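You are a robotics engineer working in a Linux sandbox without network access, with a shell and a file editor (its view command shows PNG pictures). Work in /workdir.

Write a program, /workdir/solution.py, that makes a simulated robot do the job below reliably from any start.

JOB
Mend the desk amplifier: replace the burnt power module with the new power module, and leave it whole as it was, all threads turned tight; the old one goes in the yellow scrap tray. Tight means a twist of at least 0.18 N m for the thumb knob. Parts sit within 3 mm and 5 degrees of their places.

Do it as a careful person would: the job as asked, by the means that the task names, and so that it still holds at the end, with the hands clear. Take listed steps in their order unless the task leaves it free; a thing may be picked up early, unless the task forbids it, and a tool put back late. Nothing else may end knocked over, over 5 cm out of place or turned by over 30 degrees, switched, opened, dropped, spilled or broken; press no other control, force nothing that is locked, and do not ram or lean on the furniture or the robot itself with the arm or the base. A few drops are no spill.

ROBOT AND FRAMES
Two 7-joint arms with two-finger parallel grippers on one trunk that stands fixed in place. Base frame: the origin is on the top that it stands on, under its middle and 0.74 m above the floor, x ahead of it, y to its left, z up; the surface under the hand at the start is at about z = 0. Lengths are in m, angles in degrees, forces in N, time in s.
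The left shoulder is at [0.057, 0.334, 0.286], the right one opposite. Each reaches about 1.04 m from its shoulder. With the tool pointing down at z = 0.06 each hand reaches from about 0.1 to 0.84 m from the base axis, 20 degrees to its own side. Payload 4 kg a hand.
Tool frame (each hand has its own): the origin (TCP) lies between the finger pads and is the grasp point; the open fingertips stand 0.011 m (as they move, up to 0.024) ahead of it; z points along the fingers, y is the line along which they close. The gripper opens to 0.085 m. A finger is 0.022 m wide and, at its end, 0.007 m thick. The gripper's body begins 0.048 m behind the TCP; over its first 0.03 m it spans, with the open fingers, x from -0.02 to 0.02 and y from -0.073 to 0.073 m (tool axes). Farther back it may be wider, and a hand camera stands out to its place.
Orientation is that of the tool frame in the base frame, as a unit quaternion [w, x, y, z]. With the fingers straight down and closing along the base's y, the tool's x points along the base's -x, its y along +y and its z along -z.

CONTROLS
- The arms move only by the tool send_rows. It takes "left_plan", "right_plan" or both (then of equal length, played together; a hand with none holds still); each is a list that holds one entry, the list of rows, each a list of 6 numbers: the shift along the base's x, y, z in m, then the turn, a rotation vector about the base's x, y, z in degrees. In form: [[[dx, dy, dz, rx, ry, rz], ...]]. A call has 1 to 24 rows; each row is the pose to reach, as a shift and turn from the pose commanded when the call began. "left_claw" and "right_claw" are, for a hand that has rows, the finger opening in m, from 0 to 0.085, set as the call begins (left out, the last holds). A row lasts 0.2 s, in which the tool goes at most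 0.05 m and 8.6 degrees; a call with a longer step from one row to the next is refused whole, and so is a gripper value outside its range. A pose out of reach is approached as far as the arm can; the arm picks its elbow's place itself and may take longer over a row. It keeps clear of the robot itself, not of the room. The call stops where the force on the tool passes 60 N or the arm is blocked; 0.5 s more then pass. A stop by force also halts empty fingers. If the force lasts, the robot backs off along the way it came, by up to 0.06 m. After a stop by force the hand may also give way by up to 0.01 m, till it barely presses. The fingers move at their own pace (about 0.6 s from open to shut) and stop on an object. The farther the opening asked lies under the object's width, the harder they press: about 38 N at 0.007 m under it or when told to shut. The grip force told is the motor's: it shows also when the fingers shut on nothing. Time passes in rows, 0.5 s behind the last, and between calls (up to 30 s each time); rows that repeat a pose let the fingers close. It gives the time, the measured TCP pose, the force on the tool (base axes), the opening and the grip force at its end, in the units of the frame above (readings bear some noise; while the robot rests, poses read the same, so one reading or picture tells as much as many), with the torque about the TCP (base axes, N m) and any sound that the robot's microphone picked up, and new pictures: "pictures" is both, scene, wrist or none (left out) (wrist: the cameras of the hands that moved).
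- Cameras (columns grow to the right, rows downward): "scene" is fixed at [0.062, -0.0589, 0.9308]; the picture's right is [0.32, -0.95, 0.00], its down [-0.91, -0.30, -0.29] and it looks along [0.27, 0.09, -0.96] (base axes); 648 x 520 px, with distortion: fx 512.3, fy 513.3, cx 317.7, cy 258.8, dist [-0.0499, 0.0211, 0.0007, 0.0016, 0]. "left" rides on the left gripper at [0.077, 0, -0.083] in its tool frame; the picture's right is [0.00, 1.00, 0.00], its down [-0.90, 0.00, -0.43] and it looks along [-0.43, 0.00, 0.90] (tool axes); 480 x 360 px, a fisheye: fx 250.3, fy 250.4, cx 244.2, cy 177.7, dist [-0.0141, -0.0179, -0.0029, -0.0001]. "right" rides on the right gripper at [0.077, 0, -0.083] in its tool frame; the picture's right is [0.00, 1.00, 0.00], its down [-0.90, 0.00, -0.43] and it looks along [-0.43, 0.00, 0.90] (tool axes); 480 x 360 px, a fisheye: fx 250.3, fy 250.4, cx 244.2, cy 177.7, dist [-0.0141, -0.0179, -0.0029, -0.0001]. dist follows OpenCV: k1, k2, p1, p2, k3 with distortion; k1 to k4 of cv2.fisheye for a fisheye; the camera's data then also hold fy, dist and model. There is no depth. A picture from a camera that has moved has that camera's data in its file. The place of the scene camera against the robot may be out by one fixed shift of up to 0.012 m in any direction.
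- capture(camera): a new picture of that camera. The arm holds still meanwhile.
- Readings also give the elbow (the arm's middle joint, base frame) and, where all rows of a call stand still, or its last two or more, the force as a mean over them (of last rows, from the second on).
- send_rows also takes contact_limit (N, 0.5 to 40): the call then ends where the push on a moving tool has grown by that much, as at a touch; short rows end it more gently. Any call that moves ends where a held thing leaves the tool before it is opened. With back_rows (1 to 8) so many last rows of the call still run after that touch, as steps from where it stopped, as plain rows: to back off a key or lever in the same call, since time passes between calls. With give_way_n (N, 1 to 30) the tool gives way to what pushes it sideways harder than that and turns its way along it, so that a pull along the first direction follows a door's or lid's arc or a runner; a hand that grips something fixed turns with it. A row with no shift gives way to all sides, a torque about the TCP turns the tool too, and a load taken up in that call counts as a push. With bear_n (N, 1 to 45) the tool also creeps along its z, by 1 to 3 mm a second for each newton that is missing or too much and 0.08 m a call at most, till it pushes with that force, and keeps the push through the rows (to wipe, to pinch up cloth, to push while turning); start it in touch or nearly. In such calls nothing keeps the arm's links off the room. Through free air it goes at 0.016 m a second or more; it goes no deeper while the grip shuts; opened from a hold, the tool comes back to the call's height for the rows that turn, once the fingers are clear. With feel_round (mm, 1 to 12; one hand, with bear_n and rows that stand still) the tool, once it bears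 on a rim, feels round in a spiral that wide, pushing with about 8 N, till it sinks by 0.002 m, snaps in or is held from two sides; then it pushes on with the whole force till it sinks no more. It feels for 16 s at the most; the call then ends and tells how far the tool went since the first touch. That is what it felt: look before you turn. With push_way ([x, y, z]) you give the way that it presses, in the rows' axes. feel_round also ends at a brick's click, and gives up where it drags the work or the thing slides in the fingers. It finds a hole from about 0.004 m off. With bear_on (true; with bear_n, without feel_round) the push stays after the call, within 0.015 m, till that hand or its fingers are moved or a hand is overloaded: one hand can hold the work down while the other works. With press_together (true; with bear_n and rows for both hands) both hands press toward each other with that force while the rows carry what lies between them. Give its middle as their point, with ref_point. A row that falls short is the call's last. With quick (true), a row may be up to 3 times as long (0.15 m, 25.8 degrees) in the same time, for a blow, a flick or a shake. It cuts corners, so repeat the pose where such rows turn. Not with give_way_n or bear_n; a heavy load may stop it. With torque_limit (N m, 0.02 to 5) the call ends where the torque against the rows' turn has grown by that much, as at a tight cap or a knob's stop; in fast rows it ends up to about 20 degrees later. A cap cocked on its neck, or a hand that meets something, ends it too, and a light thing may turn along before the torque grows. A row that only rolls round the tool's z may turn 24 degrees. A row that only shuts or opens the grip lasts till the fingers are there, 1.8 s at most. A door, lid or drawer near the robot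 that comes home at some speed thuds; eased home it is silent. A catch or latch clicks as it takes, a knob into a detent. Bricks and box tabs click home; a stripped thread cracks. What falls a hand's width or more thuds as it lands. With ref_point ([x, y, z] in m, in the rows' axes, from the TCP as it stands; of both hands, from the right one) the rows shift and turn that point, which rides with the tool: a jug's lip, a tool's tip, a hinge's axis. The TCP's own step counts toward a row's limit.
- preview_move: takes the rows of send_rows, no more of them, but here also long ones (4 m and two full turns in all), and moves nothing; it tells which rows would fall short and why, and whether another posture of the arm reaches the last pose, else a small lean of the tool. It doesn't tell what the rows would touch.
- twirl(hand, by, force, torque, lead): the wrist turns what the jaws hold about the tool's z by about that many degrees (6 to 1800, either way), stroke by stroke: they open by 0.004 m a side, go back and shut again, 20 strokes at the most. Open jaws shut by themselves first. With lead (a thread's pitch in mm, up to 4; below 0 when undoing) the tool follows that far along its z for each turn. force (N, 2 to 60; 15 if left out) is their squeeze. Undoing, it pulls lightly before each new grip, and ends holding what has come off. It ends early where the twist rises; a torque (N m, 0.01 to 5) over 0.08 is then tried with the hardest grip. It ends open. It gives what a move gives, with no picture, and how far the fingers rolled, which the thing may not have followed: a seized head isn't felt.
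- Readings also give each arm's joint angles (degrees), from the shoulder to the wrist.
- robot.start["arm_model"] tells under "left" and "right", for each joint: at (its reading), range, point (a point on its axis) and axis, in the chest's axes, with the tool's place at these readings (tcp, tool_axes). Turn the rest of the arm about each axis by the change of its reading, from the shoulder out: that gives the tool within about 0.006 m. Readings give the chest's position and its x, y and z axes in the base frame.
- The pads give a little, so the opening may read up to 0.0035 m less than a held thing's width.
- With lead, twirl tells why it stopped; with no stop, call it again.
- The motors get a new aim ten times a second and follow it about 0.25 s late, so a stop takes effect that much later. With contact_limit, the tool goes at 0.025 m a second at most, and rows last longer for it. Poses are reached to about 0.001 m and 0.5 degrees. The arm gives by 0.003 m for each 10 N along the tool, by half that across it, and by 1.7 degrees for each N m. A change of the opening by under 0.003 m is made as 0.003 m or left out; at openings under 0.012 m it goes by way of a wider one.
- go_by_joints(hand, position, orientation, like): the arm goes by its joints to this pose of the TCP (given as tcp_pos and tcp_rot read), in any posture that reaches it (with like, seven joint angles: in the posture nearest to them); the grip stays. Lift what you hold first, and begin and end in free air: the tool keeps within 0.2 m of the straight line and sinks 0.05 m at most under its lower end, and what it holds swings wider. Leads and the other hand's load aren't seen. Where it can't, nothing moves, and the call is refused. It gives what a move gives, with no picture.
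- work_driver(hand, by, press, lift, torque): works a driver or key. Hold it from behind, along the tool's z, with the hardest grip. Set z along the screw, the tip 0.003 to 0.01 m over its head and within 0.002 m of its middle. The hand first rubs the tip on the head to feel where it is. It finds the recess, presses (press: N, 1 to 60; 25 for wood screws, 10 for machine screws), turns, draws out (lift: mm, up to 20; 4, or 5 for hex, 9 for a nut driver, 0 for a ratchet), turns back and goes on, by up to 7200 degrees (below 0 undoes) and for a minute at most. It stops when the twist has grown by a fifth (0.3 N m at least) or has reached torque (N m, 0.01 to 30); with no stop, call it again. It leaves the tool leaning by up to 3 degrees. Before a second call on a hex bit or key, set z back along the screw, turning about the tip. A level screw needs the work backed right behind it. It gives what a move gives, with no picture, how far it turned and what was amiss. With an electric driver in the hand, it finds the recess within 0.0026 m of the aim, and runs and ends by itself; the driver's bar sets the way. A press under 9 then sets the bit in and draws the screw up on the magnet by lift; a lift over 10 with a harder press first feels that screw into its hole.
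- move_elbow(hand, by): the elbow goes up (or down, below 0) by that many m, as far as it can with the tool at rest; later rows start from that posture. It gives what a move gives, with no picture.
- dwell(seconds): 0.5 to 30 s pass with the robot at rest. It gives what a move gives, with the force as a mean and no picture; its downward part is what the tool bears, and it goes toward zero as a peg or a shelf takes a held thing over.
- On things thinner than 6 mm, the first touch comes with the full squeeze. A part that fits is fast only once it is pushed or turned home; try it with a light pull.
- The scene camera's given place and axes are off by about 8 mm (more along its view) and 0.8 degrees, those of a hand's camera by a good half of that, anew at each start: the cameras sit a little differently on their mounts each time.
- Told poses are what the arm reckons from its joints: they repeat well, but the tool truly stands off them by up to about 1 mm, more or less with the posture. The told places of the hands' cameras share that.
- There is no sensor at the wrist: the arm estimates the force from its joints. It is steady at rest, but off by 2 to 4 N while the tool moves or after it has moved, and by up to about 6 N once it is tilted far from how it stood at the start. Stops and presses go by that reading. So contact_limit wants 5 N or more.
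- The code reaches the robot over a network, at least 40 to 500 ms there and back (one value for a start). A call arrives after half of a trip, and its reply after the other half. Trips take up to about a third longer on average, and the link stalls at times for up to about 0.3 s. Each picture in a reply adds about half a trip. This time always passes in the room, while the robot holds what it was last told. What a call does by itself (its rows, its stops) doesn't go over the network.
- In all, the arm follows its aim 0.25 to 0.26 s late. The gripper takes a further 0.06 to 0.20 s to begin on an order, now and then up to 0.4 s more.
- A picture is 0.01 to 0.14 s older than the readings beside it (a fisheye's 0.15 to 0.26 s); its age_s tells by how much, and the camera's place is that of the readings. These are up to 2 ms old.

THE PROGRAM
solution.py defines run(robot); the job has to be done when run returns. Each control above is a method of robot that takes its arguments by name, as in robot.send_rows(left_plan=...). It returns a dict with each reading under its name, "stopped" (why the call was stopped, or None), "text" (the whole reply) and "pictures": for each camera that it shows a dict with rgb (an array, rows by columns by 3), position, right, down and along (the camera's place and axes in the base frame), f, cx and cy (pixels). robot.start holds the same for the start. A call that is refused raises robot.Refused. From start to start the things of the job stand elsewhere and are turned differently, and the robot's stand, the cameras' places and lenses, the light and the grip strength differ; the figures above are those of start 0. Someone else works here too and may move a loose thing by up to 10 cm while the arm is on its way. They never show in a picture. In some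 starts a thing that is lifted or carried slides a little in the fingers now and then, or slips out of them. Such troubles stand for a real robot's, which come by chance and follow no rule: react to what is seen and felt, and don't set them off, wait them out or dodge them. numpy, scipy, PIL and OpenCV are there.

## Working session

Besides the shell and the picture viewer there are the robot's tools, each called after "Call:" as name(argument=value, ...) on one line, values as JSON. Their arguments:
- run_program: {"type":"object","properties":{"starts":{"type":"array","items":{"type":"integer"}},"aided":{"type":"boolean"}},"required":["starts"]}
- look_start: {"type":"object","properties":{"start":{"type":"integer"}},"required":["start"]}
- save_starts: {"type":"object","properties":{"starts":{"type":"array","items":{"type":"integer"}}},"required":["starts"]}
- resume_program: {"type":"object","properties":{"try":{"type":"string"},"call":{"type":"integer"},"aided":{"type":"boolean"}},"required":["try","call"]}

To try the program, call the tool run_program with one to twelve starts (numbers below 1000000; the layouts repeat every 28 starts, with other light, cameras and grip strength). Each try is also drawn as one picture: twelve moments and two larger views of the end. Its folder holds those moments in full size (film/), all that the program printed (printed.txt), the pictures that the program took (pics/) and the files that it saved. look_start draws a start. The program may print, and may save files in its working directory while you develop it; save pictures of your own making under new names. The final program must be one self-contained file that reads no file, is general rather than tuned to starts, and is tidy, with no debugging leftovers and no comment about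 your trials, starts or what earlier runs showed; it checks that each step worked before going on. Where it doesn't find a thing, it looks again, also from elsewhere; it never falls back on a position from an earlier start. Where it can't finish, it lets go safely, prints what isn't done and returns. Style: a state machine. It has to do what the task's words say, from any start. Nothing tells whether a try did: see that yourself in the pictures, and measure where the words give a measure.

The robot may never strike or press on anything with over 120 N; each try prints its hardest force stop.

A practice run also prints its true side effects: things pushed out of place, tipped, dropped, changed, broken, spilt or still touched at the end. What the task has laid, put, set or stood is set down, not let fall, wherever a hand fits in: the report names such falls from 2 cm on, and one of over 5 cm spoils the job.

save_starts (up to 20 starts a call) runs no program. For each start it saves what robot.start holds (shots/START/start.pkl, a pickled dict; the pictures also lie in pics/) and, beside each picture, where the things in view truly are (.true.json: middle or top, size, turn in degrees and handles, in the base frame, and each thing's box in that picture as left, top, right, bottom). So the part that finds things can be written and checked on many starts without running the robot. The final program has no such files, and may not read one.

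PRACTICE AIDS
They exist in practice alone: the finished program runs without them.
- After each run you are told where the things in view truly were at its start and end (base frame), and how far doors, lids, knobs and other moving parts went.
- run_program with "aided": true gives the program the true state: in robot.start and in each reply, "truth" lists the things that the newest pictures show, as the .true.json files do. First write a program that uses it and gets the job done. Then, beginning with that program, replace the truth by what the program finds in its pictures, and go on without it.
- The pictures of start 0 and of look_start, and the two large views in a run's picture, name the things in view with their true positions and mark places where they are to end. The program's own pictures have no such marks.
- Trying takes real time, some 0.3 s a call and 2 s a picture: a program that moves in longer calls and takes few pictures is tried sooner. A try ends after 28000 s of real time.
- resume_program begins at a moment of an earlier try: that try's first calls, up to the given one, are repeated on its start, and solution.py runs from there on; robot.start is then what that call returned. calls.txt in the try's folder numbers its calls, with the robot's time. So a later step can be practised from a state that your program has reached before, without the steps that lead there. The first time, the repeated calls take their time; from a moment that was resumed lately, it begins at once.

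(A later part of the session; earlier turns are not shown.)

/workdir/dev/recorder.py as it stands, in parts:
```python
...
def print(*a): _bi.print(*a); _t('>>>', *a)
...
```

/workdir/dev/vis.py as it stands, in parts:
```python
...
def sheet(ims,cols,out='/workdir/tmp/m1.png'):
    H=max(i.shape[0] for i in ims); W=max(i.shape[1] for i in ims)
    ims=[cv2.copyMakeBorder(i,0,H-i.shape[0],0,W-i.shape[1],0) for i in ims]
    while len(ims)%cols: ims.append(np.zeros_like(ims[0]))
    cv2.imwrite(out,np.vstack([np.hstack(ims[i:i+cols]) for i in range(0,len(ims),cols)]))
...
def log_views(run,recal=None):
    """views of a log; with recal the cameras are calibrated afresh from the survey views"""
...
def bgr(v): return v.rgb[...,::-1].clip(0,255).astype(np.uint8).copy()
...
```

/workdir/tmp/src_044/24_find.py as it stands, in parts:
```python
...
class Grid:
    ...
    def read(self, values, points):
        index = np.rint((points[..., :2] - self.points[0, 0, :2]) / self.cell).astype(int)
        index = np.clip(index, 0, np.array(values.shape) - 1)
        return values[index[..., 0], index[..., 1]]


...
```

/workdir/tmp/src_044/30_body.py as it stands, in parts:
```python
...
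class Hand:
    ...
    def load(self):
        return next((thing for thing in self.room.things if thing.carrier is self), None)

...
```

```bash
cd /workdir; cp tmp/final_044.py solution.py; grep -n "===== KNOB_ON" -A75 runs/046_start95/trace.txt | cut -c1-200 | head -100; grep -n "===== NEW_IN" -A22 runs/046_start84/trace.txt | cut -c1-200
```

```text
58:[152 523s] ===== KNOB_ON
59-[152 523s]   pick thumb knob left (0.3087 -0.0850 0.0000) y120.3 t0.0 err(0.1 0.2 0.0) 0 tilt 0 grip (0.0000 0.0000 0.0245) y-135.0 t0.0 lean 0 w27 gap 0.014
60-[156 530s]   track l z0.119 thumb knob s1.00 (0.3088 -0.0852 0.0000) y120.3 t0.0 err(-0.1 0.2 0.0) 0 tilt 0
61-[158 532s]   track l z0.053 thumb knob s0.98 (0.3088 -0.0851 0.0000) y120.3 t0.0 err(-0.0 0.2 0.0) 0 tilt 0
62-[164 542s]   load thumb knob s0.21 slid [0.  0.  0.5] [0. 0. 0.] err(0.5 0.4 -37.1) 0 tilt 1
63-[167 546s]   load thumb knob s0.32 slid [-0.   0.  -2.1] [0.  0.2 0. ] err(0.1 0.4 -34.2) 0 tilt 1
64-[167 546s]   track l z0.118 lid s0.99 (0.2030 0.0284 0.0420) y84.3 t0.0 err(0.4 0.0 0.0) 0 tilt 0
65-[170 551s]   contact 8 z 0.0995 load z 0.0758 [0.0, 1.1, 1.1]
66-[173 554s]   track l z0.135 lid s0.95 (0.2029 0.0285 0.0420) y84.3 t0.0 err(0.4 0.2 0.0) 0 tilt 0
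67->>> While trying to set the thumb knob on its stud: the thumb knob is not where it was put.
68-[173 554s]   search thumb knob
69-[184 582s]   fallen thumb knob 4 agree 0.42 [0.217 0.068 0.059] tilt 5 bottom 0.0511 ('err', array([ 0.2,  0.6, -0.2]), 'tilt', 0)
70-[184 582s]   fallen thumb knob 4 agree 0.41 [0.217 0.067 0.059] tilt 3 bottom 0.0514 ('err', array([ 0.1,  0.5, -0.2]), 'tilt', 0)
71-[192 618s]   fallen thumb knob 4 agree 0.43 [0.217 0.067 0.057] tilt 6 bottom 0.0494 ('err', array([ 0. , -0.2, -1.6]), 'tilt', 0)
72->>> While trying to set the thumb knob on its stud: no hand can get at the thumb knob.
73-[192 618s]   search thumb knob
74-[200 643s]   fallen thumb knob 4 agree 0.41 [0.217 0.067 0.06 ] tilt 6 bottom 0.0522 ('err', array([0.4, 0.4, 1. ]), 'tilt', 0)
75-[208 680s]   fallen thumb knob 4 agree 0.43 [0.217 0.067 0.063] tilt 171 bottom 0.0536 ('err', array([ 0.4, -0.2,  3.8]), 'tilt', 0)
76-[208 680s]   pick thumb knob right (0.2179 0.0658 0.0697) y-61.1 t9.3 err(1.5 0.2 17.7) -0 tilt 0 grip (0.0093 0.0093 -0.0062) y45.0 t45.0 lean 39 w27 gap 0.006
77-[215 725s]   load thumb knob s0.26 slid [-0.  0. -4.] [ 0.  -1.5 -0. ] err(-0.2 1.8 22.2) 0 tilt 2
78-   [218 735s go_by_joints] thud stopped (right hand): the held thing left the tool; the commanded pose is now the measured one
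79->>> While trying to set the thumb knob on its stud: the thumb knob slipped out of the fingers.
80-[219 736s]   search thumb knob
81-[231 764s]   fallen thumb knob 4 agree 0.74 [ 0.131 -0.24   0.007] tilt 0 bottom 0.0000 ('err', array([0.4, 0.5, 0. ]), 'tilt', 180)
82-[231 764s]   fallen thumb knob 4 agree 0.74 [ 0.131 -0.24   0.007] tilt 0 bottom 0.0000 ('err', array([0.3, 0.5, 0. ]), 'tilt', 180)
83-[231 764s]   fallen thumb knob 4 agree 0.74 [ 0.131 -0.24   0.007] tilt 0 bottom 0.0000 ('err', array([0.4, 0.6, 0. ]), 'tilt', 180)
84-[231 764s]   pick thumb knob left (0.1314 -0.2404 0.0140) y61.1 t0.0 err(0.7 -0.1 14.0) 0 tilt 180 grip (-0.0126 0.0000 -0.0084) y-0.0 t60.0 lean 60 w27 gap 0.009
85-[240 816s]   load thumb knob s0.61 slid [ 0.1 -0.   9.2] [0.  0.7 0. ] err(-7.1 0.0 9.2) 0 tilt 180
86-   REFUSED go_by_joints it found no way there; nothing moved
87-   REFUSED go_by_joints it found no way there; nothing moved
88-[247 834s]   set_down thumb knob (0.3200 -0.0550 0.0139) y90.0 t90.0 tilt 90 lean 31
89-[250 844s]   contact 8 z 0.0277 load z 0.0072 [1.1, 1.4, 0.9]
90->>> While trying to set the thumb knob on its stud: the thumb knob was let go before it stood upright.
91-[252 848s]   search thumb knob
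92-[260 871s]   fallen thumb knob 4 agree 0.86 [ 0.323 -0.053  0.014] tilt 90 bottom 0.0000 ('err', array([ 0. ,  0.4, -0.1]), 'tilt', 90)
93-[271 914s]   fallen thumb knob 4 agree 0.78 [ 0.324 -0.053  0.014] tilt 90 bottom 0.0000 ('err', array([ 0.6, -0.2, -0.1]), 'tilt', 90)
94-[271 914s]   pick thumb knob right (0.3234 -0.0602 0.0139) y-91.3 t90.0 err(7.2 0.6 17.9) -0 tilt 90 grip (0.0126 0.0000 0.0224) y-0.0 t60.0 lean 30 w27 gap 0.010
95-[279 944s]   load thumb knob s0.81 slid [ 0.  -0.  -1.1] [-0.  -0.3 -0. ] err(6.4 0.4 18.7) -0 tilt 90
96-   REFUSED go_by_joints it found no way there; nothing moved
97-   REFUSED go_by_joints it found no way there; nothing moved
98-[285 960s]   set_down thumb knob (0.3200 -0.0480 0.0000) y-90.0 t0.0 tilt 0 lean 60
99-[288 969s]   contact 8 z 0.0214 load z -0.0002 [2.3, -3.0, -2.5]
100-[291 972s]   track r z0.117 thumb knob s0.90 (0.3198 -0.0503 0.0000) y-89.9 t0.0 err(0.3 -0.2 0.0) 0 tilt 0
101->>> While trying to set the thumb knob on its stud: the thumb knob was shifted to where it can be gripped.
102-[292 974s]   search thumb knob
103-[303 1003s]   fallen thumb knob 4 agree 0.89 [ 0.32  -0.05   0.007] tilt 0 bottom 0.0000 ('err', array([-0.3,  0.3,  0. ]), 'tilt', 0)
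104-[314 1047s]   fallen thumb knob 4 agree 0.84 [ 0.321 -0.05   0.007] tilt 0 bottom 0.0000 ('err', array([0.6, 0.2, 0. ]), 'tilt', 0)
105:[314 1047s] ===== KNOB_ON
106-[314 1047s]   pick thumb knob right (0.3206 -0.0498 0.0000) y-89.9 t0.0 err(-0.2 0.6 0.0) 0 tilt 0 grip (0.0000 0.0000 0.0245) y90.0 t0.0 lean 0 w27 gap 0.014
107-[318 1059s]   track r z0.120 thumb knob s0.90 (0.3201 -0.0497 0.0000) y-89.9 t0.0 err(-0.3 0.1 0.0) 0 tilt 0
108-[320 1061s]   track r z0.054 thumb knob s1.00 (0.3197 -0.0496 0.0000) y-89.9 t0.0 err(-0.4 -0.3 0.0) 0 tilt 0
109-[326 1071s]   load thumb knob s0.88 slid [ 0.  -0.  -0.5] [-0.  -0.3 -0. ] err(-0.2 -0.3 0.5) 0 tilt 1
110-[329 1074s]   load thumb knob s0.84 slid [ 0.  -0.  -0.5] [-0.  -0.1 -0. ] err(-0.6 -0.3 1.3) 0 tilt 1
111-[329 1074s]   track r z0.119 lid s0.99 (0.2027 0.0280 0.0420) y84.4 t0.0 err(-0.0 0.3 0.0) 0 tilt 0
112-[332 1080s]   contact 8 z 0.0980 load z 0.0741 [0.3, -1.1, 0.3]
113-[335 1083s]   track r z0.136 lid s1.00 (0.2029 0.0278 0.0420) y84.3 t0.0 err(-0.2 0.1 0.0) 0 tilt 0
114-[335 1083s]   confirm thumb knob s0.94 off 0.6 err(0.2 -0.1 -0.5) 0 tilt 0
115-[335 1083s] ===== TIGHTEN
116-[339 1088s]   track r z0.128 lid s1.00 (0.2029 0.0278 0.0420) y84.3 t0.0 err(-0.2 0.1 0.0) 0 tilt 0
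117-   [344 1267s twirl]  the twist at the wrist rose to the torque asked for
118-[344 1267s]   twirl right (2186.0, True) z 0.0921 [ 69.5  28.1   2.1 116.2  -1.8  35.1 -64.2]
119-[347 1270s]   track r z0.136 lid s0.99 (0.2030 0.0274 0.0420) y83.6 t0.0 err(0.3 0.1 0.0) -0 tilt 0
120-[347 1270s] ===== CLEAR
121->>> The amplifier is mended.
122-calls 350 clock 1275.1 real 2439
35:[105 450s] ===== NEW_IN
36-[105 450s]   pick new module left (0.2101 -0.1748 0.0000) y-38.3 t0.0 err(0.6 -0.6 0.0) -0 tilt 0 grip (0.0000 -0.0040 0.0460) y180.0 t0.0 lean 0 w26 gap 0.036
37-[112 465s]   track l z0.141 new module s0.92 (0.2101 -0.1737 0.0000) y-38.1 t0.0 err(-0.1 0.3 0.0) -0 tilt 0
38-[114 468s]   track l z0.076 new module s0.77 (0.2102 -0.1736 0.0000) y-38.1 t0.0 err(-0.1 0.4 0.0) -0 tilt 0
39-[120 479s]   load new module s0.53 slid [ 0.   0.  -0.5] [-0.  -0.4  0. ] err(0.1 -0.1 0.7) 0 tilt 0
40-[123 484s]   load new module s0.70 slid [ 0.2 -0.1 -0.5] [ 0.1 -0.1  0. ] err(0.3 -0.4 0.9) -0 tilt 1
41-[123 484s]   track l z0.140 amplifier s0.99 (0.2471 0.0035 0.0000) y-78.1 t0.0 err(0.5 0.0 0.0) -0 tilt 0
42-[125 486s]   load new module s0.77 slid [ 0.2 -0.1 -0.6] [0. 0. 0.] err(-0.3 -0.5 1.3) -0 tilt 0
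43-[125 486s]   track l z0.103 amplifier s0.99 (0.2466 0.0036 0.0000) y-78.1 t0.0 err(0.3 -0.5 0.0) -0 tilt 0
44-[128 494s]   contact 8 z 0.0545 load z 0.0091 [0.0, -0.2, 0.2]
45-[129 498s]   contact 18 z 0.0545 load z 0.0091 [0.1, 0.2, 1.2]
46-   [130 504s send_rows] snap 
47-[131 505s]   contact 28 z 0.0533 load z 0.0079 [0.4, 0.2, 0.6]
48-[134 509s]   track l z0.135 amplifier s1.00 (0.2471 0.0033 0.0000) y-78.2 t0.0 err(0.7 -0.1 0.0) -0 tilt 0
49-[134 509s]   confirm new module s0.98 off 0.8 err(0.9 0.1 0.0) -0 tilt 0
50-[134 509s] ===== LID_ON
51-[134 509s]   pick lid left (0.3679 -0.1447 0.0000) y-149.7 t0.0 err(0.4 0.6 0.0) 0 tilt 0 grip (0.0000 0.0000 0.0325) y-90.0 t0.0 lean 0 w52 gap 0.029
52-[138 515s]   track l z0.153 lid s1.00 (0.3682 -0.1449 0.0000) y-149.6 t0.0 err(0.2 0.9 0.0) 0 tilt 0
53-[140 518s]   track l z0.062 lid s0.91 (0.3680 -0.1446 0.0000) y-149.5 t0.0 err(0.3 0.5 0.0) 0 tilt 0
54-[146 530s]   load lid s0.84 slid [-0.3  0.  -0.7] [-0.2  0.2  0.2] err(0.6 0.7 1.2) 0 tilt 0
55-[149 536s]   load lid s0.76 slid [-0.1  0.  -0.8] [-0.2  0.1  0.2] err(-0.8 -0.3 0.5) -0 tilt 0
56-[149 536s]   track l z0.152 amplifier s1.00 (0.2473 0.0043 0.0000) y-78.2 t0.0 err(-0.2 0.4 0.0) -0 tilt 0
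57-[152 545s]   contact 8 z 0.0747 load z 0.0427 [0.3, -0.2, 2.1]
```

```bash
cd /workdir; grep -c "contact 28" runs/0[2-4]*/trace.txt | grep -v ":0" | tr '\n' ' '; echo; grep -l "contact 18" runs/0[2-4]*/trace.txt | wc -l; grep -l "did not snap" runs/*/printed.txt; python3 - <<'EOF'
exec(open('/workdir/dev/vis.py').read())
L=pickle.load(open('runs/046_start95/log.pkl','rb'))
for i in range(158,174):
    e=L[i]; r=e['rep']; t=[t for t in r.get('truth') or [] if t['name']=='thumb knob']
    print(i,e['call'],{k:v for k,v in e['kw'].items() if 'plan' not in k and k not in('like','orientation','position')},r.get('left_tcp_pos'),r.get('left_gripper_width'),r.get('left_gripper_force'),r.get('left_force'),r.get('stopped'),r.get('heard'),t and (t[0]['centre'],t[0]['tilt']))
V=[v for v in log_views('046_start95') if v.call in (158,164,167,173,326,329)]
sheet([cv2.resize(bgr(v)[60:360,90:390],None,fx=1.6,fy=1.6) for v in V],3)
EOF
```

```text
runs/022_start16/trace.txt:1 runs/022_start30/trace.txt:1 runs/022_start9/trace.txt:1 runs/038_start27/trace.txt:1 runs/038_start39/trace.txt:1 runs/038_start41/trace.txt:1 runs/038_start43/trace.txt:1 runs/039_start1/trace.txt:1 runs/039_start11/trace.txt:1 runs/039_start3/trace.txt:1 runs/042_start13/trace.txt:1 runs/042_start18/trace.txt:1 runs/042_start21/trace.txt:1 runs/042_start5/trace.txt:1 runs/046_start100/trace.txt:1 runs/046_start84/trace.txt:1 runs/046_start96/trace.txt:1 
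81
runs/045_start84/printed.txt
158 capture {'camera': 'left'} None None None None None None ([0.309, -0.085, 0.007], 0)
159 send_rows {} [0.3094, -0.0849, 0.0494] 0.0503 0.0 [-0.9, 0.5, 0.3] None None ([0.309, -0.085, 0.007], 0)
160 send_rows {'contact_limit': 10} [0.3091, -0.0849, 0.0234] 0.05 0.0 [-0.8, 0.7, 1.8] None None ([0.309, -0.085, 0.007], 0)
161 send_rows {'left_claw': 0.015199999999999998} [0.3092, -0.0849, 0.0237] 0.0269 37.0 [-0.9, 0.8, 2.2] None None ([0.309, -0.085, 0.007], 1)
162 send_rows {} [0.3094, -0.0856, 0.0433] 0.0269 37.0 [-1.0, 1.8, -1.4] None None ([0.309, -0.086, 0.027], 1)
163 send_rows {} [0.3088, -0.0849, 0.1181] 0.0272 25.3 [-0.5, 1.4, -1.8] None None ([0.309, -0.085, 0.138], 1)
164 capture {'camera': 'left'} None None None None None None ([0.309, -0.085, 0.139], 1)
165 go_by_joints {'hand': 'left'} [0.2026, 0.0289, 0.1182] 0.0272 25.0 [1.3, -0.6, -0.3] None None ([0.203, 0.029, 0.138], 1)
166 send_rows {} [0.203, 0.0287, 0.1184] 0.0272 24.9 [0.6, -0.5, -0.7] None None ([0.203, 0.029, 0.138], 1)
167 capture {'camera': 'left'} None None None None None None ([0.203, 0.029, 0.138], 1)
168 send_rows {} [0.203, 0.0287, 0.1184] 0.0272 25.1 [0.9, -0.6, -0.7] None None ([0.203, 0.029, 0.138], 1)
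169 send_rows {} [0.2031, 0.0285, 0.1112] 0.0272 25.1 [-0.8, 1.2, -0.4] None None ([0.203, 0.028, 0.131], 1)
170 send_rows {'contact_limit': 8} [0.2032, 0.0285, 0.0995] 0.0272 25.3 [0.0, 1.1, 1.1] stopped in row 13 (left hand): the force on the tool changed by as much as was asked; the commanded pose now lies on the row's line, as far along as the tool got None ([0.203, 0.028, 0.12], 1)
171 send_rows {'left_claw': 0.044899999999999995} [0.2032, 0.0285, 0.0995] 0.0449 0.2 [1.4, 1.2, 0.1] None None ([0.208, 0.04, 0.089], 56)
172 send_rows {} [0.2027, 0.0286, 0.1352] 0.0449 0.0 [-0.1, 1.2, 0.4] None None ([0.208, 0.074, 0.065], 54)
173 capture {'camera': 'left'} None None None None None None ([0.217, 0.067, 0.059], 0)
```

View /workdir/tmp/m1.png

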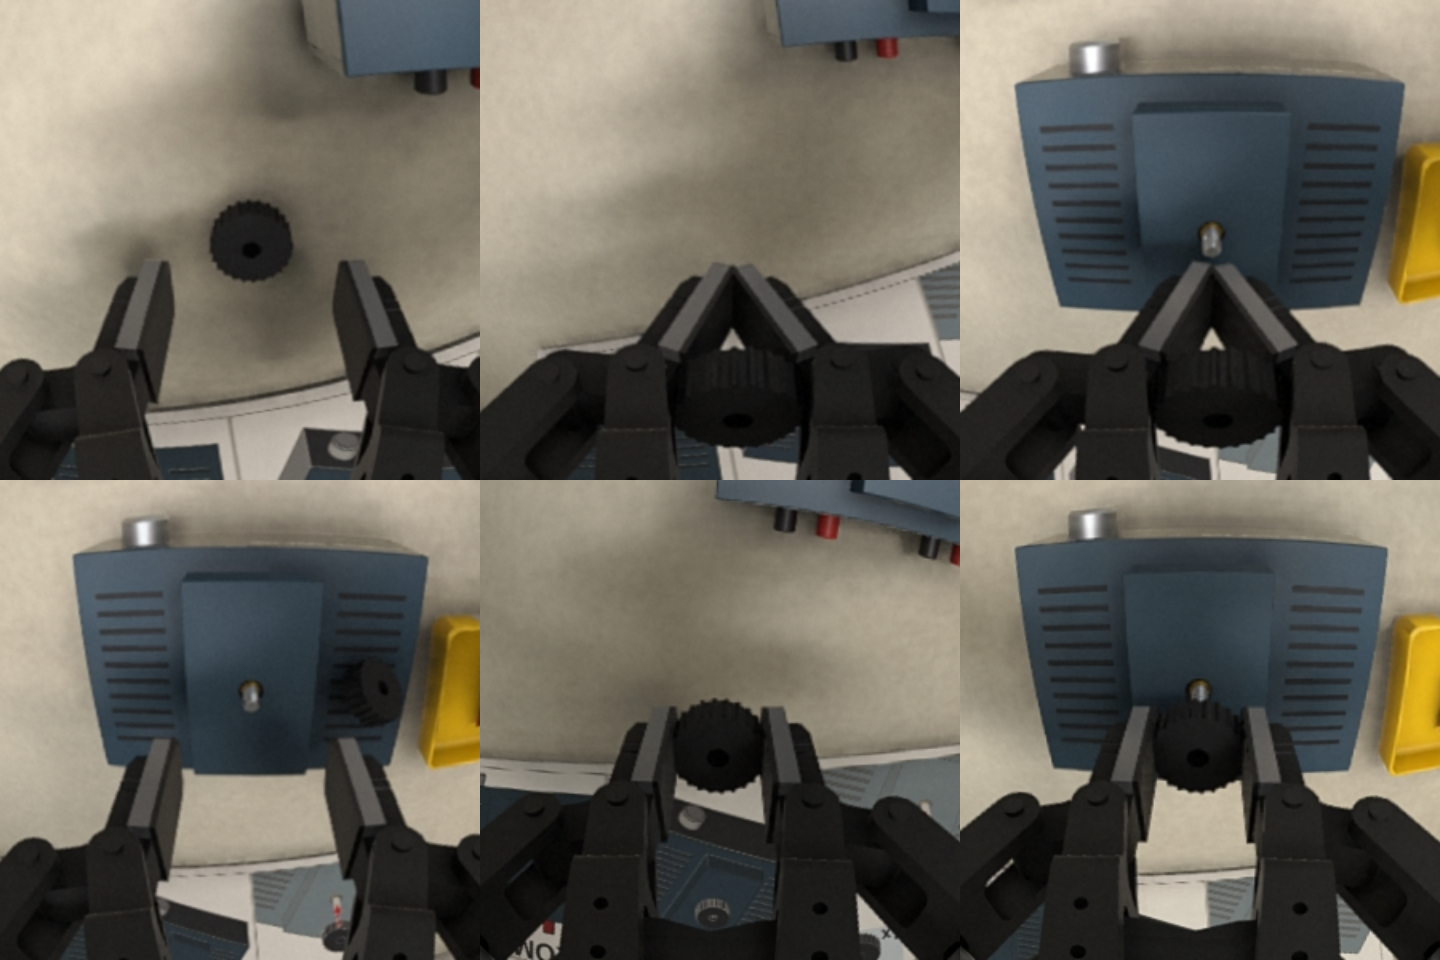

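```bash
cd /workdir; cmp solution.py tmp/final_044.py && echo same; wc -l solution.py dev/src/*.py; ls runs | tail -20
```

```text
same
  2020 solution.py
   148 dev/src/00_head.py
   178 dev/src/10_arm.py
   218 dev/src/20_view.py
   235 dev/src/22_things.py
   146 dev/src/24_find.py
   170 dev/src/26_fallen.py
   296 dev/src/30_body.py
   389 dev/src/40_bench.py
   240 dev/src/50_job.py
  4040 total
045_start87
045_start88
045_start89
045_start90
045_start91
045_start92
045_start93
045_start94
046_start100
046_start101
046_start102
046_start103
046_start104
046_start84
046_start85
046_start95
046_start96
046_start97
046_start98
046_start99
```

```bash
cd /workdir; cat dev/src/00_head.py dev/src/10_arm.py dev/src/30_body.py
```

```text
"""Mend the desk amplifier: swap its burnt power module for the new one.

The job runs as a state machine (class Job): knob off, lid off, old module into
the tray, new module in, lid on, knob tight, hands clear.  Things are found with
the hand cameras, every move is checked against a model of the room, and every
step is verified before the next one begins.

Lengths are in metres and angles in degrees.  A pose is a 4 x 4 matrix in the
base frame; a thing's own frame stands upright under the middle of its foot.
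"""
import math
from collections import Counter
from dataclasses import dataclass, field, replace
from enum import Enum

import cv2
import numpy as np
from scipy.spatial.transform import Rotation

HANDS = ("left", "right")


class Trouble(Exception):
    """A step did not come out as it should."""


class Refusal(Trouble):
    """The robot would not carry out a call."""


class Blocked(Trouble):
    """An arm has no free way to where it should go."""


class Moved(Trouble):
    """A thing was found away from where the hand was heading."""


class Missing(Trouble):
    """A thing was not found from any lookout."""


# ---------------------------------------------------------------- geometry

FACE_DOWN = np.diag([-1.0, 1.0, -1.0, 1.0])


def upright(x=0.0, y=0.0, z=0.0, yaw=0.0):
    c, s = math.cos(math.radians(yaw)), math.sin(math.radians(yaw))
    return np.array([[c, -s, 0, x], [s, c, 0, y], [0, 0, 1, z], [0, 0, 0, 1.0]])


def pointing_down(x=0.0, y=0.0, z=0.0, yaw=0.0):
    return upright(x, y, z, yaw) @ FACE_DOWN


def frame(position, axes):
    pose = np.eye(4)
    pose[:3, :3], pose[:3, 3] = axes, position
    return pose


def twist(step):
    """The pose for three shifts and a rotation vector."""
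    return frame(step[:3], Rotation.from_rotvec(step[3:], degrees=True).as_matrix())


def raised(pose, height):
    return upright(z=height) @ pose


def inverse(pose):
    return frame(-pose[:3, :3].T @ pose[:3, 3], pose[:3, :3].T)


def placed(pose, points):
    return np.asarray(points) @ pose[:3, :3].T + pose[:3, 3]


def yaw_of(pose):
    return math.degrees(math.atan2(-pose[0, 1], pose[1, 1]))


def wrapped(angle, period=360.0):
    return (angle + period / 2) % period - period / 2


def apart(a, b):
    """Level distance between two poses."""
    return float(np.hypot(*(a[:2, 3] - b[:2, 3])))


def turned_apart(a, b):
    return abs(wrapped(yaw_of(a) - yaw_of(b)))


def levelled(pose, height):
    return upright(*pose[:2, 3], height, yaw_of(pose))


def slid_to(pose, target):
    """The pose shifted and turned to the target as if on a level surface: its height and tilt stay."""
    return levelled(target, 0.0) @ inverse(levelled(pose, 0.0)) @ pose


def tilt_of(pose):
    return math.degrees(math.acos(np.clip(pose[2, 2], -1, 1)))


def lean_of(tool):
    return 180 - tilt_of(tool)


def best_first(choices):
    """Tuples, sorted by the merit that they begin with."""
    return sorted(choices, key=lambda choice: -choice[0])


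def unit(vectors):
    return vectors / np.maximum(np.linalg.norm(vectors, axis=-1, keepdims=True), 1e-12)


class Solid:
    """An upright box or cylinder. Its extent along each axis is a range, or one number for both sides of zero."""

    def __init__(self, x, y, z, colour=None, rounded=False):
        self.low, self.high = np.transpose([(-span, span) if np.isscalar(span) else span for span in (x, y, z)])
        self.middle, self.half = (self.high + self.low) / 2, (self.high - self.low) / 2
        self.colour, self.rounded = colour, rounded
        angles = np.linspace(0, math.tau, 16, endpoint=False)
        plan = np.column_stack([np.cos(angles), np.sin(angles)]) if rounded else [(1, 1), (1, -1), (-1, 1), (-1, -1)]
        self.corners = self.middle + self.half * [(*corner, side) for corner in plan for side in (-1, 1)]

    def distance(self, points, pose=np.eye(4)):
        """Signed distance of the points from the solid, which has that pose."""
        off = np.abs(placed(inverse(pose), points) - self.middle)
        if self.rounded:
            off[..., 0], off[..., 1] = np.hypot(off[..., 0], off[..., 1]), 0
        beyond = off - self.half
        return np.linalg.norm(np.maximum(beyond, 0), axis=-1) + np.minimum(beyond.max(axis=-1), 0)


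def fingertip_lead(opening):
    """How far the fingertips stand ahead of the TCP."""
    return float(np.interp(opening, [0.015, 0.028, 0.05, 0.075, 0.085],
                           [0.0242, 0.0225, 0.020, 0.0136, 0.011]))


# ---------------------------------------------------------------- arms and room

class Arm:
    """Kinematics of one arm, for many postures at a time."""

    def __init__(self, start, hand):
        model = start["arm_model"][hand]
        chest = frame(start["chest position"], np.array(start["chest axes"]).T)
        self.rest = np.array(model["at"])
        self.low, self.high = np.array(model["range"]).T
        self.points = placed(chest, model["point"])
        self.axes = unit(np.array(model["axis"]) @ chest[:3, :3].T)
        tool_axes = Rotation.from_matrix(np.array(model["tool_axes"]).T).as_matrix()
        self.tool = chest @ frame(model["tcp"], tool_axes)
        joints, axes, tool = (part[0] for part in self.chain(np.zeros(7)))
        self.signs = np.sign(axes[np.arange(7), [2, 1, 2, 1, 2, 1, 2]])
        self.shoulder = np.array([*joints[0, :2], joints[1, 2]])
        self.upper, self.fore, self.wrist = np.diff([*joints[[1, 3, 5], 2], tool[2, 3]])
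        self.upright_axes = tool[:3, :3]

    def chain(self, postures):
        """Joint places, joint axes and tool poses."""
        turns = np.radians(np.atleast_2d(postures) - self.rest)
        count = len(turns)
        turned, moved = np.tile(np.eye(3), (count, 1, 1)), np.zeros((count, 3))
        joints, axes = np.empty((count, 7, 3)), np.empty((count, 7, 3))
        for i, (point, axis) in enumerate(zip(self.points, self.axes)):
            joints[:, i], axes[:, i] = turned @ point + moved, turned @ axis
            turned = turned @ Rotation.from_rotvec(turns[:, i, None] * axis).as_matrix()
            moved = joints[:, i] - turned @ point
        tools = np.tile(np.eye(4), (count, 1, 1))
        tools[:, :3, :3], tools[:, :3, 3] = turned, moved
        return joints, axes, tools @ self.tool

    def nearer(self, postures, goals):
        """One least-motion step toward the goal poses, and how far off they were."""
        joints, axes, tools = self.chain(postures)
        spin = goals[:, :3, :3] @ tools[:, :3, :3].transpose(0, 2, 1)
        error = np.hstack([goals[:, :3, 3] - tools[:, :3, 3], Rotation.from_matrix(spin).as_rotvec()])
        jacobian = np.concatenate([np.cross(axes, tools[:, None, :3, 3] - joints), axes], axis=2)
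        step = error[:, None] @ np.linalg.pinv(jacobian, rcond=1e-3)
        return postures + np.degrees(step[:, 0]), np.linalg.norm(error, axis=1)

    def solve(self, goals, swivels):
        """Postures for tool poses with the elbow swung aside by the swivels; NaN where there is none."""
        goals = np.broadcast_to(goals, (len(swivels), 4, 4))
        reach = goals[:, :3, 3] - self.wrist * goals[:, :3, 2] - self.shoulder
        span = np.clip(np.linalg.norm(reach, axis=1, keepdims=True), 0.2, self.upper + self.fore - 0.01)
        ahead = unit(reach)
        aside = unit(np.cross([0, 0, 1], ahead))
        swing = np.radians(swivels)[:, None]
        out = np.cos(swing) * np.cross(ahead, aside) + np.sin(swing) * aside
        along = (self.upper ** 2 - self.fore ** 2 + span ** 2) / (2 * span)
        elbow = along * ahead + np.sqrt(self.upper ** 2 - along ** 2) * out
        upper, fore = unit(elbow), unit(span * ahead - elbow)
        hinge = unit(np.cross(upper, fore))
        at_shoulder = np.stack([np.cross(hinge, upper), hinge, upper], axis=2)
        at_elbow = np.stack([np.cross(hinge, fore), hinge, fore], axis=2)
        at_wrist = at_elbow.transpose(0, 2, 1) @ goals[:, :3, :3] @ self.upright_axes.T
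        bend = np.arccos(np.clip(np.sum(upper * fore, axis=1), -1, 1))
        postures = np.degrees(np.column_stack([self._roll_bend_roll(at_shoulder), bend,
                                               self._roll_bend_roll(at_wrist)])) * self.signs
        for _ in range(4):
            postures, miss = self.nearer(postures, goals)
        postures = wrapped(postures)
        postures[(miss > 5e-4) | (self.slack(postures) < 0)] = np.nan
        return postures

    @staticmethod
    def _roll_bend_roll(axes):
        return np.column_stack([np.arctan2(axes[:, 1, 2], axes[:, 0, 2]),
                                np.arccos(np.clip(axes[:, 2, 2], -1, 1)),
                                np.arctan2(axes[:, 2, 1], -axes[:, 2, 0])])

    def slack(self, postures):
        """Degrees left to the nearest joint limit."""
        return np.minimum(postures - self.low, self.high - postures).min(axis=-1)

    def parked(self):
        """Leaning back with the hand held high, out of the other arm's way."""
        side = np.sign(self.shoulder[1])
        return np.array([-2.0 * side, -25, 0, 70, 0, 70, 0]) * self.signs

    def balls(self, postures, opening, load=None):
        """Centres and radii of balls that cover the arm; the first nine cover foot and upper arm."""
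        joints, axes, tools = self.chain(postures)
        shoulder, elbow, wrist = joints[:, 1], joints[:, 3], joints[:, 5]
        links = [(np.broadcast_to([*self.shoulder[:2], z], elbow.shape), 0.047)
                 for z in (0.05, 0.09, 0.13, 0.17, 0.22)]
        links += [(shoulder + t * (elbow - shoulder), r) for t, r in
                  ((0, 0.062), (0.2, 0.052), (0.4, 0.05), (0.6, 0.05), (0.8, 0.055), (1, 0.07))]
        links += [(elbow + t * (wrist - elbow), r) for t, r in
                  ((0.25, 0.055), (0.45, 0.047), (0.65, 0.042), (0.82, 0.045), (1, 0.055))]
        hand = self._hand_balls(opening)
        if load is not None:
            hand = np.vstack([hand, load])
        in_base = hand[:, :3] @ tools[:, :3, :3].transpose(0, 2, 1) + tools[:, None, :3, 3]
        centres = np.concatenate([np.stack([centre for centre, _ in links], axis=1), in_base], axis=1)
        return centres, np.concatenate([[radius for _, radius in links], hand[:, 3]])

    @staticmethod
    def _hand_balls(opening):
        half, tip = opening / 2, fingertip_lead(opening)
        balls = [(0, 0, z, 0.041) for z in (-0.25, -0.2, -0.16, -0.12)]
        balls += [(0.082, 0, -0.095, 0.022), (0.045, 0, -0.11, 0.022), (-0.04, 0, -0.11, 0.027)]
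        for side in (-1, 1):
            balls += [(0.055, side * 0.025, -0.16, 0.025), (0, side * 0.02, -0.08, 0.03),
                      (0, side * 0.053, tip - 0.102, 0.018), (0, side * (half + 0.019), tip - 0.056, 0.015)]
            for x in (-0.006, 0.006):
                balls += [(x, side * (half + 0.003), tip - 0.005, 0.005),
                          (x, side * (half + 0.006), tip - 0.027, 0.007)]
        return np.array(balls)


class Room:
    """What an arm must keep clear of: the stand, walls close beside it, the other arm and the things."""

    SIDE_WALL, BACK_WALL = 0.45, -0.35
    PLATE = Solid((-0.126, 0.07), 0.025, (0.088, 0.11))
    MAST = (((0, 0, 0), (0, 0, 0.05), 0.048),
            ((0, 0, 0.1), (-0.155, 0, 0.75), 0.027),
            ((-0.155, 0, 0.75), (-0.12, 0, 0.9), 0.06))
    CLUTTER_HEIGHT, CLUTTER_SLOPE = 0.27, 0.3

    def __init__(self, things, open_ground=None):
        self.things, self.open_ground = things, open_ground

    def around(self, thing):
        """The room without that thing, and without those that are lost."""
        return Room([other for other in self.things if other is not thing and not other.lost], self.open_ground)

    def standing(self, but=()):
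        """The things whose own place on the table is known."""
        left_out = [thing.base for thing in but]
        return [thing for thing in self.things if thing.carrier is None and not thing.lost and thing not in left_out]

    def fills(self, point):
        """True if one of the things takes up that point; round parts do not count, as the stud goes through others."""
        return any(part.distance(point, thing.pose) < 0.001
                   for thing in self.things for part in thing.parts if not part.rounded)

    def bare_under(self, point):
        """True if none of the things stands on the table below that point."""
        return all(thing.box.distance((*point[:2], 0.003), thing.pose) > 0 for thing in self.things)

    def off_table(self, grid):
        """The cells that lie well beyond the bare table."""
        if self.open_ground is None:
            return np.zeros(grid.points.shape[:2], bool)
        return GROUND.read(self.open_ground, grid.points) < -0.03

    def clearances(self, centres, radii, other_arm, touching=(), closely=False):
        """Per posture the gap to: left wall, right wall, stand and arms, table and things, unknown clutter.

        Each thing counts as one box unless it is to be touched; to go closely, all count in their true shapes.
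        """
        far, size = centres[:, 9:], radii[9:]
        x, y, z = np.moveaxis(far, 2, 0)
        stand = [x - self.BACK_WALL, self.PLATE.distance(far)]
        for a, b, radius in self.MAST:
            way = np.subtract(b, a)
            share = np.clip((far - a) @ way / (way @ way), 0, 1)
            stand.append(np.linalg.norm(far - a - share[..., None] * way, axis=2) - radius)
        stand.append((np.linalg.norm(far[:, :, None] - other_arm[0], axis=3) - other_arm[1]).min(axis=2) - 0.008)
        own = (np.linalg.norm(far[:, :, None] - centres[:, None, :8], axis=3) - radii[:8]).min(axis=2)
        stand.append(own)
        if closely:
            shapes = [part.distance(far, thing.pose) for thing in self.things if not thing.lost for part in thing.parts]
            things = np.add([z, *shapes], 0.005)
        else:
            things = [z + 0.01] + [thing.box.distance(far, thing.pose) for thing in self.standing(touching)]
        clutter = z - self.CLUTTER_HEIGHT
        if self.open_ground is not None:
            clutter = np.maximum(clutter, GROUND.read(self.open_ground, far) + self.CLUTTER_SLOPE * z)
        gaps = (self.SIDE_WALL - y, self.SIDE_WALL + y, np.min(stand, axis=0), np.min(things, axis=0), clutter)
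        return np.stack([(gap - size).min(axis=1) for gap in gaps], axis=1)


# ---------------------------------------------------------------- moving

LEAST_GAP = 0.006


class Link:
    """The robot and its latest reply."""

    def __init__(self, robot):
        self.robot, self.reply = robot, robot.start

    def call(self, control, **arguments):
        try:
            self.reply = getattr(self.robot, control)(**arguments)
        except self.robot.Refused as refusal:
            raise Refusal(f"{control} was refused: {refusal}") from None
        return self.reply


@dataclass
class Stance:
    """How well an arm can work somewhere, and the posture to begin from."""
    merit: float = -np.inf
    gap: float = -np.inf
    posture: np.ndarray = None

    @property
    def usable(self):
        return self.gap > LEAST_GAP


class Hand:
    """One arm with its gripper and camera."""

    MARGIN = np.array([0.02, 0.02, 0.02, 0.015, 0.015])
    ALLOWANCE = np.array([0.0, 0.0, 0.0, 0.0, 0.02])        # the gap to unknown clutter is reckoned cautiously
    SWIVELS = np.arange(-60.0, 61.0, 10.0)

    def __init__(self, link, room, name):
        self.link, self.room, self.name = link, room, name
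        self.arm = Arm(link.reply, name)
        self.other = None
        self.aim = self.pose            # the pose last commanded, from which rows count
        self.lens = None                # the camera's pose in the tool frame
        self.calibrated = False
        self.gripped, self.held_width = None, 0.0       # the load's offset and width when the fingers closed
        self.early_landings = 0         # how often this load has borne on something higher than expected
        self.sounds = ""                # what was heard since the hand last rose
        self.chance = np.random.default_rng(0)

    def reading(self, what):
        return self.link.reply[f"{self.name}_{what}"]

    @property
    def pose(self):
        w, x, y, z = self.reading("tcp_rot")
        return frame(self.reading("tcp_pos"), Rotation.from_quat([x, y, z, w]).as_matrix())

    @property
    def posture(self):
        return np.array(self.reading("joint angles"))

    @property
    def parked_posture(self):
        return np.append(self.arm.parked()[:6], self.posture[6])

    @property
    def opening(self):
        return self.reading("gripper_width")

    @property
    def load(self):
        return next((thing for thing in self.room.things if thing.carrier is self), None)

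    # Planning

    def gaps(self, postures, other_posture, opening=None, load=None, **circumstances):
        """Clearances of this arm in these postures, with what it holds or would hold."""
        if load is None and self.load is not None:
            load = self.load.balls(self.load.offset)
        centres, radii = self.arm.balls(postures, self.opening if opening is None else opening, load)
        others, sizes = self.other.arm.balls(other_posture, self.other.opening)
        return self.room.clearances(centres, radii, (others[0], sizes), **circumstances)

    def _best_of(self, courses, **circumstances):
        """The best of several courses of postures, given as an array: stage, course, joint."""
        courses = np.array(courses)
        steady = np.all(np.abs(np.diff(courses, axis=0, prepend=courses[:1])) < 100, axis=(0, 2))
        courses = courses[:, steady & (self.arm.slack(courses).min(axis=0) > 0)]
        if not courses.size:
            return Stance()
        gaps = np.array([self.gaps(stage, self.other.parked_posture, **circumstances) for stage in courses]).min(axis=0)
        least = (gaps + self.ALLOWANCE).min(axis=1)
        slack = np.minimum(4 * self.arm.slack(courses), 165 - np.abs(courses[..., ::2]).max(axis=2)).min(axis=0)
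        merit = np.minimum(gaps, 0.04).sum(axis=1) + 3 * np.minimum(least - 0.012, 0)
        merit += 2e-3 * np.minimum(slack - 20, 0) - 1e-4 * np.abs(courses[..., 2]).mean(axis=0)
        best = merit.argmax()
        return Stance(merit[best], least[best], courses[0, best])

    def effort(self, stance):
        """What it takes from a stance's merit that this arm must get there and the other one out of the way."""
        moves = stance.posture - self.posture, self.other.parked_posture - self.other.posture
        return 1e-4 * np.abs(moves).max(axis=1).sum()

    def stance(self, goals, **circumstances):
        """How best to hold the elbow while the tool goes through these poses."""
        return self._best_of([self.arm.solve(goal, self.SWIVELS) for goal in goals], **circumstances)

    def twirl_stance(self, spot, rise, way, **circumstances):
        """How to begin above a spot so that the elbow stays clear through the half-turn strokes of a twirl."""
        stages = []
        for pose in (raised(spot, rise), spot):
            stages.append(self.arm.solve(pose, self.SWIVELS))
            stages[-1][:, 6] = -75 * way * self.arm.signs[6]
        stages = [stage[~np.isnan(stages).any(axis=(0, 2))] for stage in stages]
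        if not stages[0].size:
            return Stance()
        for _ in range(9):
            goals = self.arm.chain(stages[-1])[2] @ upright(yaw=20 * way)
            stages.append(self.arm.nearer(self.arm.nearer(stages[-1], goals)[0], goals)[0])
        return self._best_of(stages, **circumstances)

    def _detours(self, a, b, count=150):
        """Postures to go by: the tool pointing down between the two ends and, with empty fingers, any."""
        chance = self.chance
        share = chance.uniform(0, 1, (count, 1))
        between = a + share * (b - a)
        ends = self.arm.chain([a, b])[2][:, :3, 3]
        spots = ends[0] + share * (ends[1] - ends[0]) + chance.normal(0, 0.06, (count, 3))
        spots[:, 2] = ends[:, 2].min() + chance.uniform(0, 0.25 if self.load is None else 0.1, count)
        vias = self.arm.solve(np.array([pointing_down(*spot) for spot in spots]), chance.normal(0, 25, count))
        vias[:, 6] = between[:, 6]
        if self.load is None:
            vias = np.vstack([vias, between + chance.normal(0, 25, (count, 7))])
        vias = vias[self.arm.slack(vias) > 2]
        return vias[np.argsort(np.linalg.norm(vias - a, axis=1) + np.linalg.norm(vias - b, axis=1))]

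    def plan(self, goal):
        """Postures that lead to the goal posture, nowhere much tighter than at the two ends."""
        def gaps(postures):
            return self.gaps(postures, self.other.posture)

        def free(a, b):
            return bool(np.all(gaps(np.linspace(a, b, 2 + int(np.abs(b - a).max() / 3))) >= needed))

        here = self.posture
        for leeway in (0.003, 0.008):
            needed = np.minimum(self.MARGIN, gaps(np.array([here, goal])).min(axis=0)) - leeway
            if free(here, goal):
                return [goal]
            vias = self._detours(here, goal)
            firsts, lasts = [], []
            for via in vias[np.all(gaps(vias) >= needed, axis=1)][:80]:
                first, last = free(here, via), free(via, goal)
                if first and last:
                    return [via, goal]
                firsts += [via] * first
                lasts += [via] * last
            for first in firsts[:8]:
                for last in lasts[:8]:
                    if free(first, last):
                        return [first, last, goal]
        raise Blocked(f"the {self.name} arm has no free way")

    # Acting

    def travel(self, goal):
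        """Go to a posture by the joints, once the other arm is out of the way."""
        self.other.park()
        self._follow(self.plan(goal))

    def park(self):
        if np.abs(self.posture - self.parked_posture).max() > 8:
            self._follow(self.plan(self.parked_posture))

    def _follow(self, postures):
        for posture in postures:
            self._leg(self.posture, posture)

    def _leg(self, a, b, halvings=0):
        """One straight move of the joints, split where the tool would stray far from its own straight line."""
        tools = self.arm.chain(np.linspace(a, b, 11))[2]
        path = tools[:, :3, 3]
        stray = np.linalg.norm(path - np.linspace(path[0], path[-1], 11), axis=1).max()
        sag = min(path[0, 2], path[-1, 2]) - path[:, 2].min()
        if (stray < 0.13 and sag < 0.03) or halvings == 3:
            x, y, z, w = Rotation.from_matrix(tools[-1, :3, :3]).as_quat()
            try:
                reply = self.link.call("go_by_joints", hand=self.name, position=path[-1].tolist(),
                                       orientation=[w, x, y, z], like=b.tolist())
            except Refusal:
                if halvings == 3:
                    raise
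            else:
                self.aim = self.pose if reply["stopped"] else tools[-1]
                self.check_load()
                if reply["stopped"]:
                    raise Trouble(f"the {self.name} arm stopped on its way: {reply['stopped']}")
                return
        self._leg(a, (a + b) / 2, halvings + 1)
        self._leg((a + b) / 2, b, halvings + 1)

    def glide(self, goal, step=0.015, **options):
        """Move the tool in a straight line, by about that step for each row; gives why it stopped short, if it did."""
        start = self.aim
        turn = Rotation.from_matrix(goal[:3, :3] @ start[:3, :3].T).as_rotvec(degrees=True)
        shift = goal[:3, 3] - start[:3, 3]
        count = int(np.clip(math.ceil(max(np.linalg.norm(shift) / step, np.linalg.norm(turn) / 5)), 1, 24))
        rows = np.linspace(0, [*shift, *turn], count + 1)[1:]
        reply = self.link.call("send_rows", **{f"{self.name}_plan": [rows.tolist()]}, **options)
        stopped = reply["stopped"]
        self.sounds += str(reply.get("heard") or "")
        share = np.clip((self.pose - start)[:3, 3] @ shift / max(shift @ shift, 1e-12), 0, 1) if stopped else 1.0
        self.aim = frame(start[:3, 3] + share * shift, twist([0, 0, 0, *share * turn])[:3, :3] @ start[:3, :3])
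        self.check_load()
        return stopped

    def reach(self, goal):
        """Glide through free air, and make sure that the tool gets there."""
        for _ in range(3):
            stopped = self.glide(goal)
            miss = np.linalg.norm(self.pose[:3, 3] - goal[:3, 3])
            if not stopped and miss < 0.0018 and turned_apart(self.pose, goal) < 1:
                return
            self.aim = self.pose
            if stopped or miss > 0.01:
                raise Trouble(f"the {self.name} hand fell short: {stopped or 'out of reach'}")

    def lower(self, goal, force, step=0.0012):
        """Go down toward the goal until the push has grown by that force; True if the tool met something."""
        if self.glide(goal, step, contact_limit=force):
            return True
        short = self.pose[2, 3] - goal[2, 3]
        if short > 0.002:
            self.glide(raised(goal, short))
        return short > 0.002

    def rise(self, height, step=0.01):
        """Go straight up to that height of the TCP."""
        if self.aim[2, 3] < height - 0.002:
            self.glide(raised(self.aim, height - self.aim[2, 3]), step)
            self.sounds = ""

    def set_fingers(self, opening):
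        if abs(opening - self.opening) > 0.003:
            self.glide(self.aim, **{f"{self.name}_claw": opening})

    def take(self, thing, grip, pose):
        """Close the fingers on a thing that has this pose; they draw it to the middle between them."""
        self.set_fingers(max(grip.width - 0.012, 0.0))
        if abs(self.opening - grip.width) > 0.003:
            self.set_fingers(grip.opening)
            raise Trouble(f"the fingers did not close on the {thing.name} as they should")
        x, _, z = placed(inverse(self.pose), (pose @ grip.pose)[:3, 3])
        self.gripped, self.held_width = upright(x=x, z=z) @ inverse(grip.pose), self.opening
        self.early_landings = 0
        thing.put(self.gripped, self)

    def let_go(self, offset, carrier=None):
        """Open the fingers on the load, which stays with that offset on that carrier."""
        self.load.put(offset, carrier)
        self.set_fingers(self.held_width + 0.018)

    def check_load(self):
        thing = self.load
        slipped = "left the tool" in (self.link.reply["stopped"] or "") or self.opening < self.held_width - 0.005
        if thing is not None and slipped:
            thing.put(levelled(thing.pose, 0.0))
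            thing.lost = True
            raise Trouble(f"the {thing.name} slipped out of the fingers")

    def twirl(self, end, most, **options):
        """Twirl for up to so many degrees; gives how far it went, and whether it stopped for the reason given."""
        rolled, stopped = 0.0, None
        while rolled < most and not stopped:
            reply = self.link.call("twirl", hand=self.name, **options)
            self.aim = self.pose
            rolled += abs(reply["fingers rolled"])
            stopped = reply["stopped"] or not reply["fingers rolled"] and "no progress"
        return rolled, end in (stopped or "")

    def look(self):
        """Take a picture, and note from it how the load sits in the fingers."""
        picture = self.link.robot.capture(camera=self.name)["pictures"][self.name]
        if self.lens is None:
            axes = Rotation.from_matrix(np.column_stack([picture[key] for key in ("right", "down", "along")]))
            self.lens = inverse(self.pose) @ frame(picture["position"], axes.as_matrix())
        view = View(picture, self)
        if self.load is not None:
            offset, support = fit_load(view, self.load, self.gripped)
            if support > 0.4:
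                self.load.put(offset, self)
                view.load_pose = self.load.pose
        return view
```

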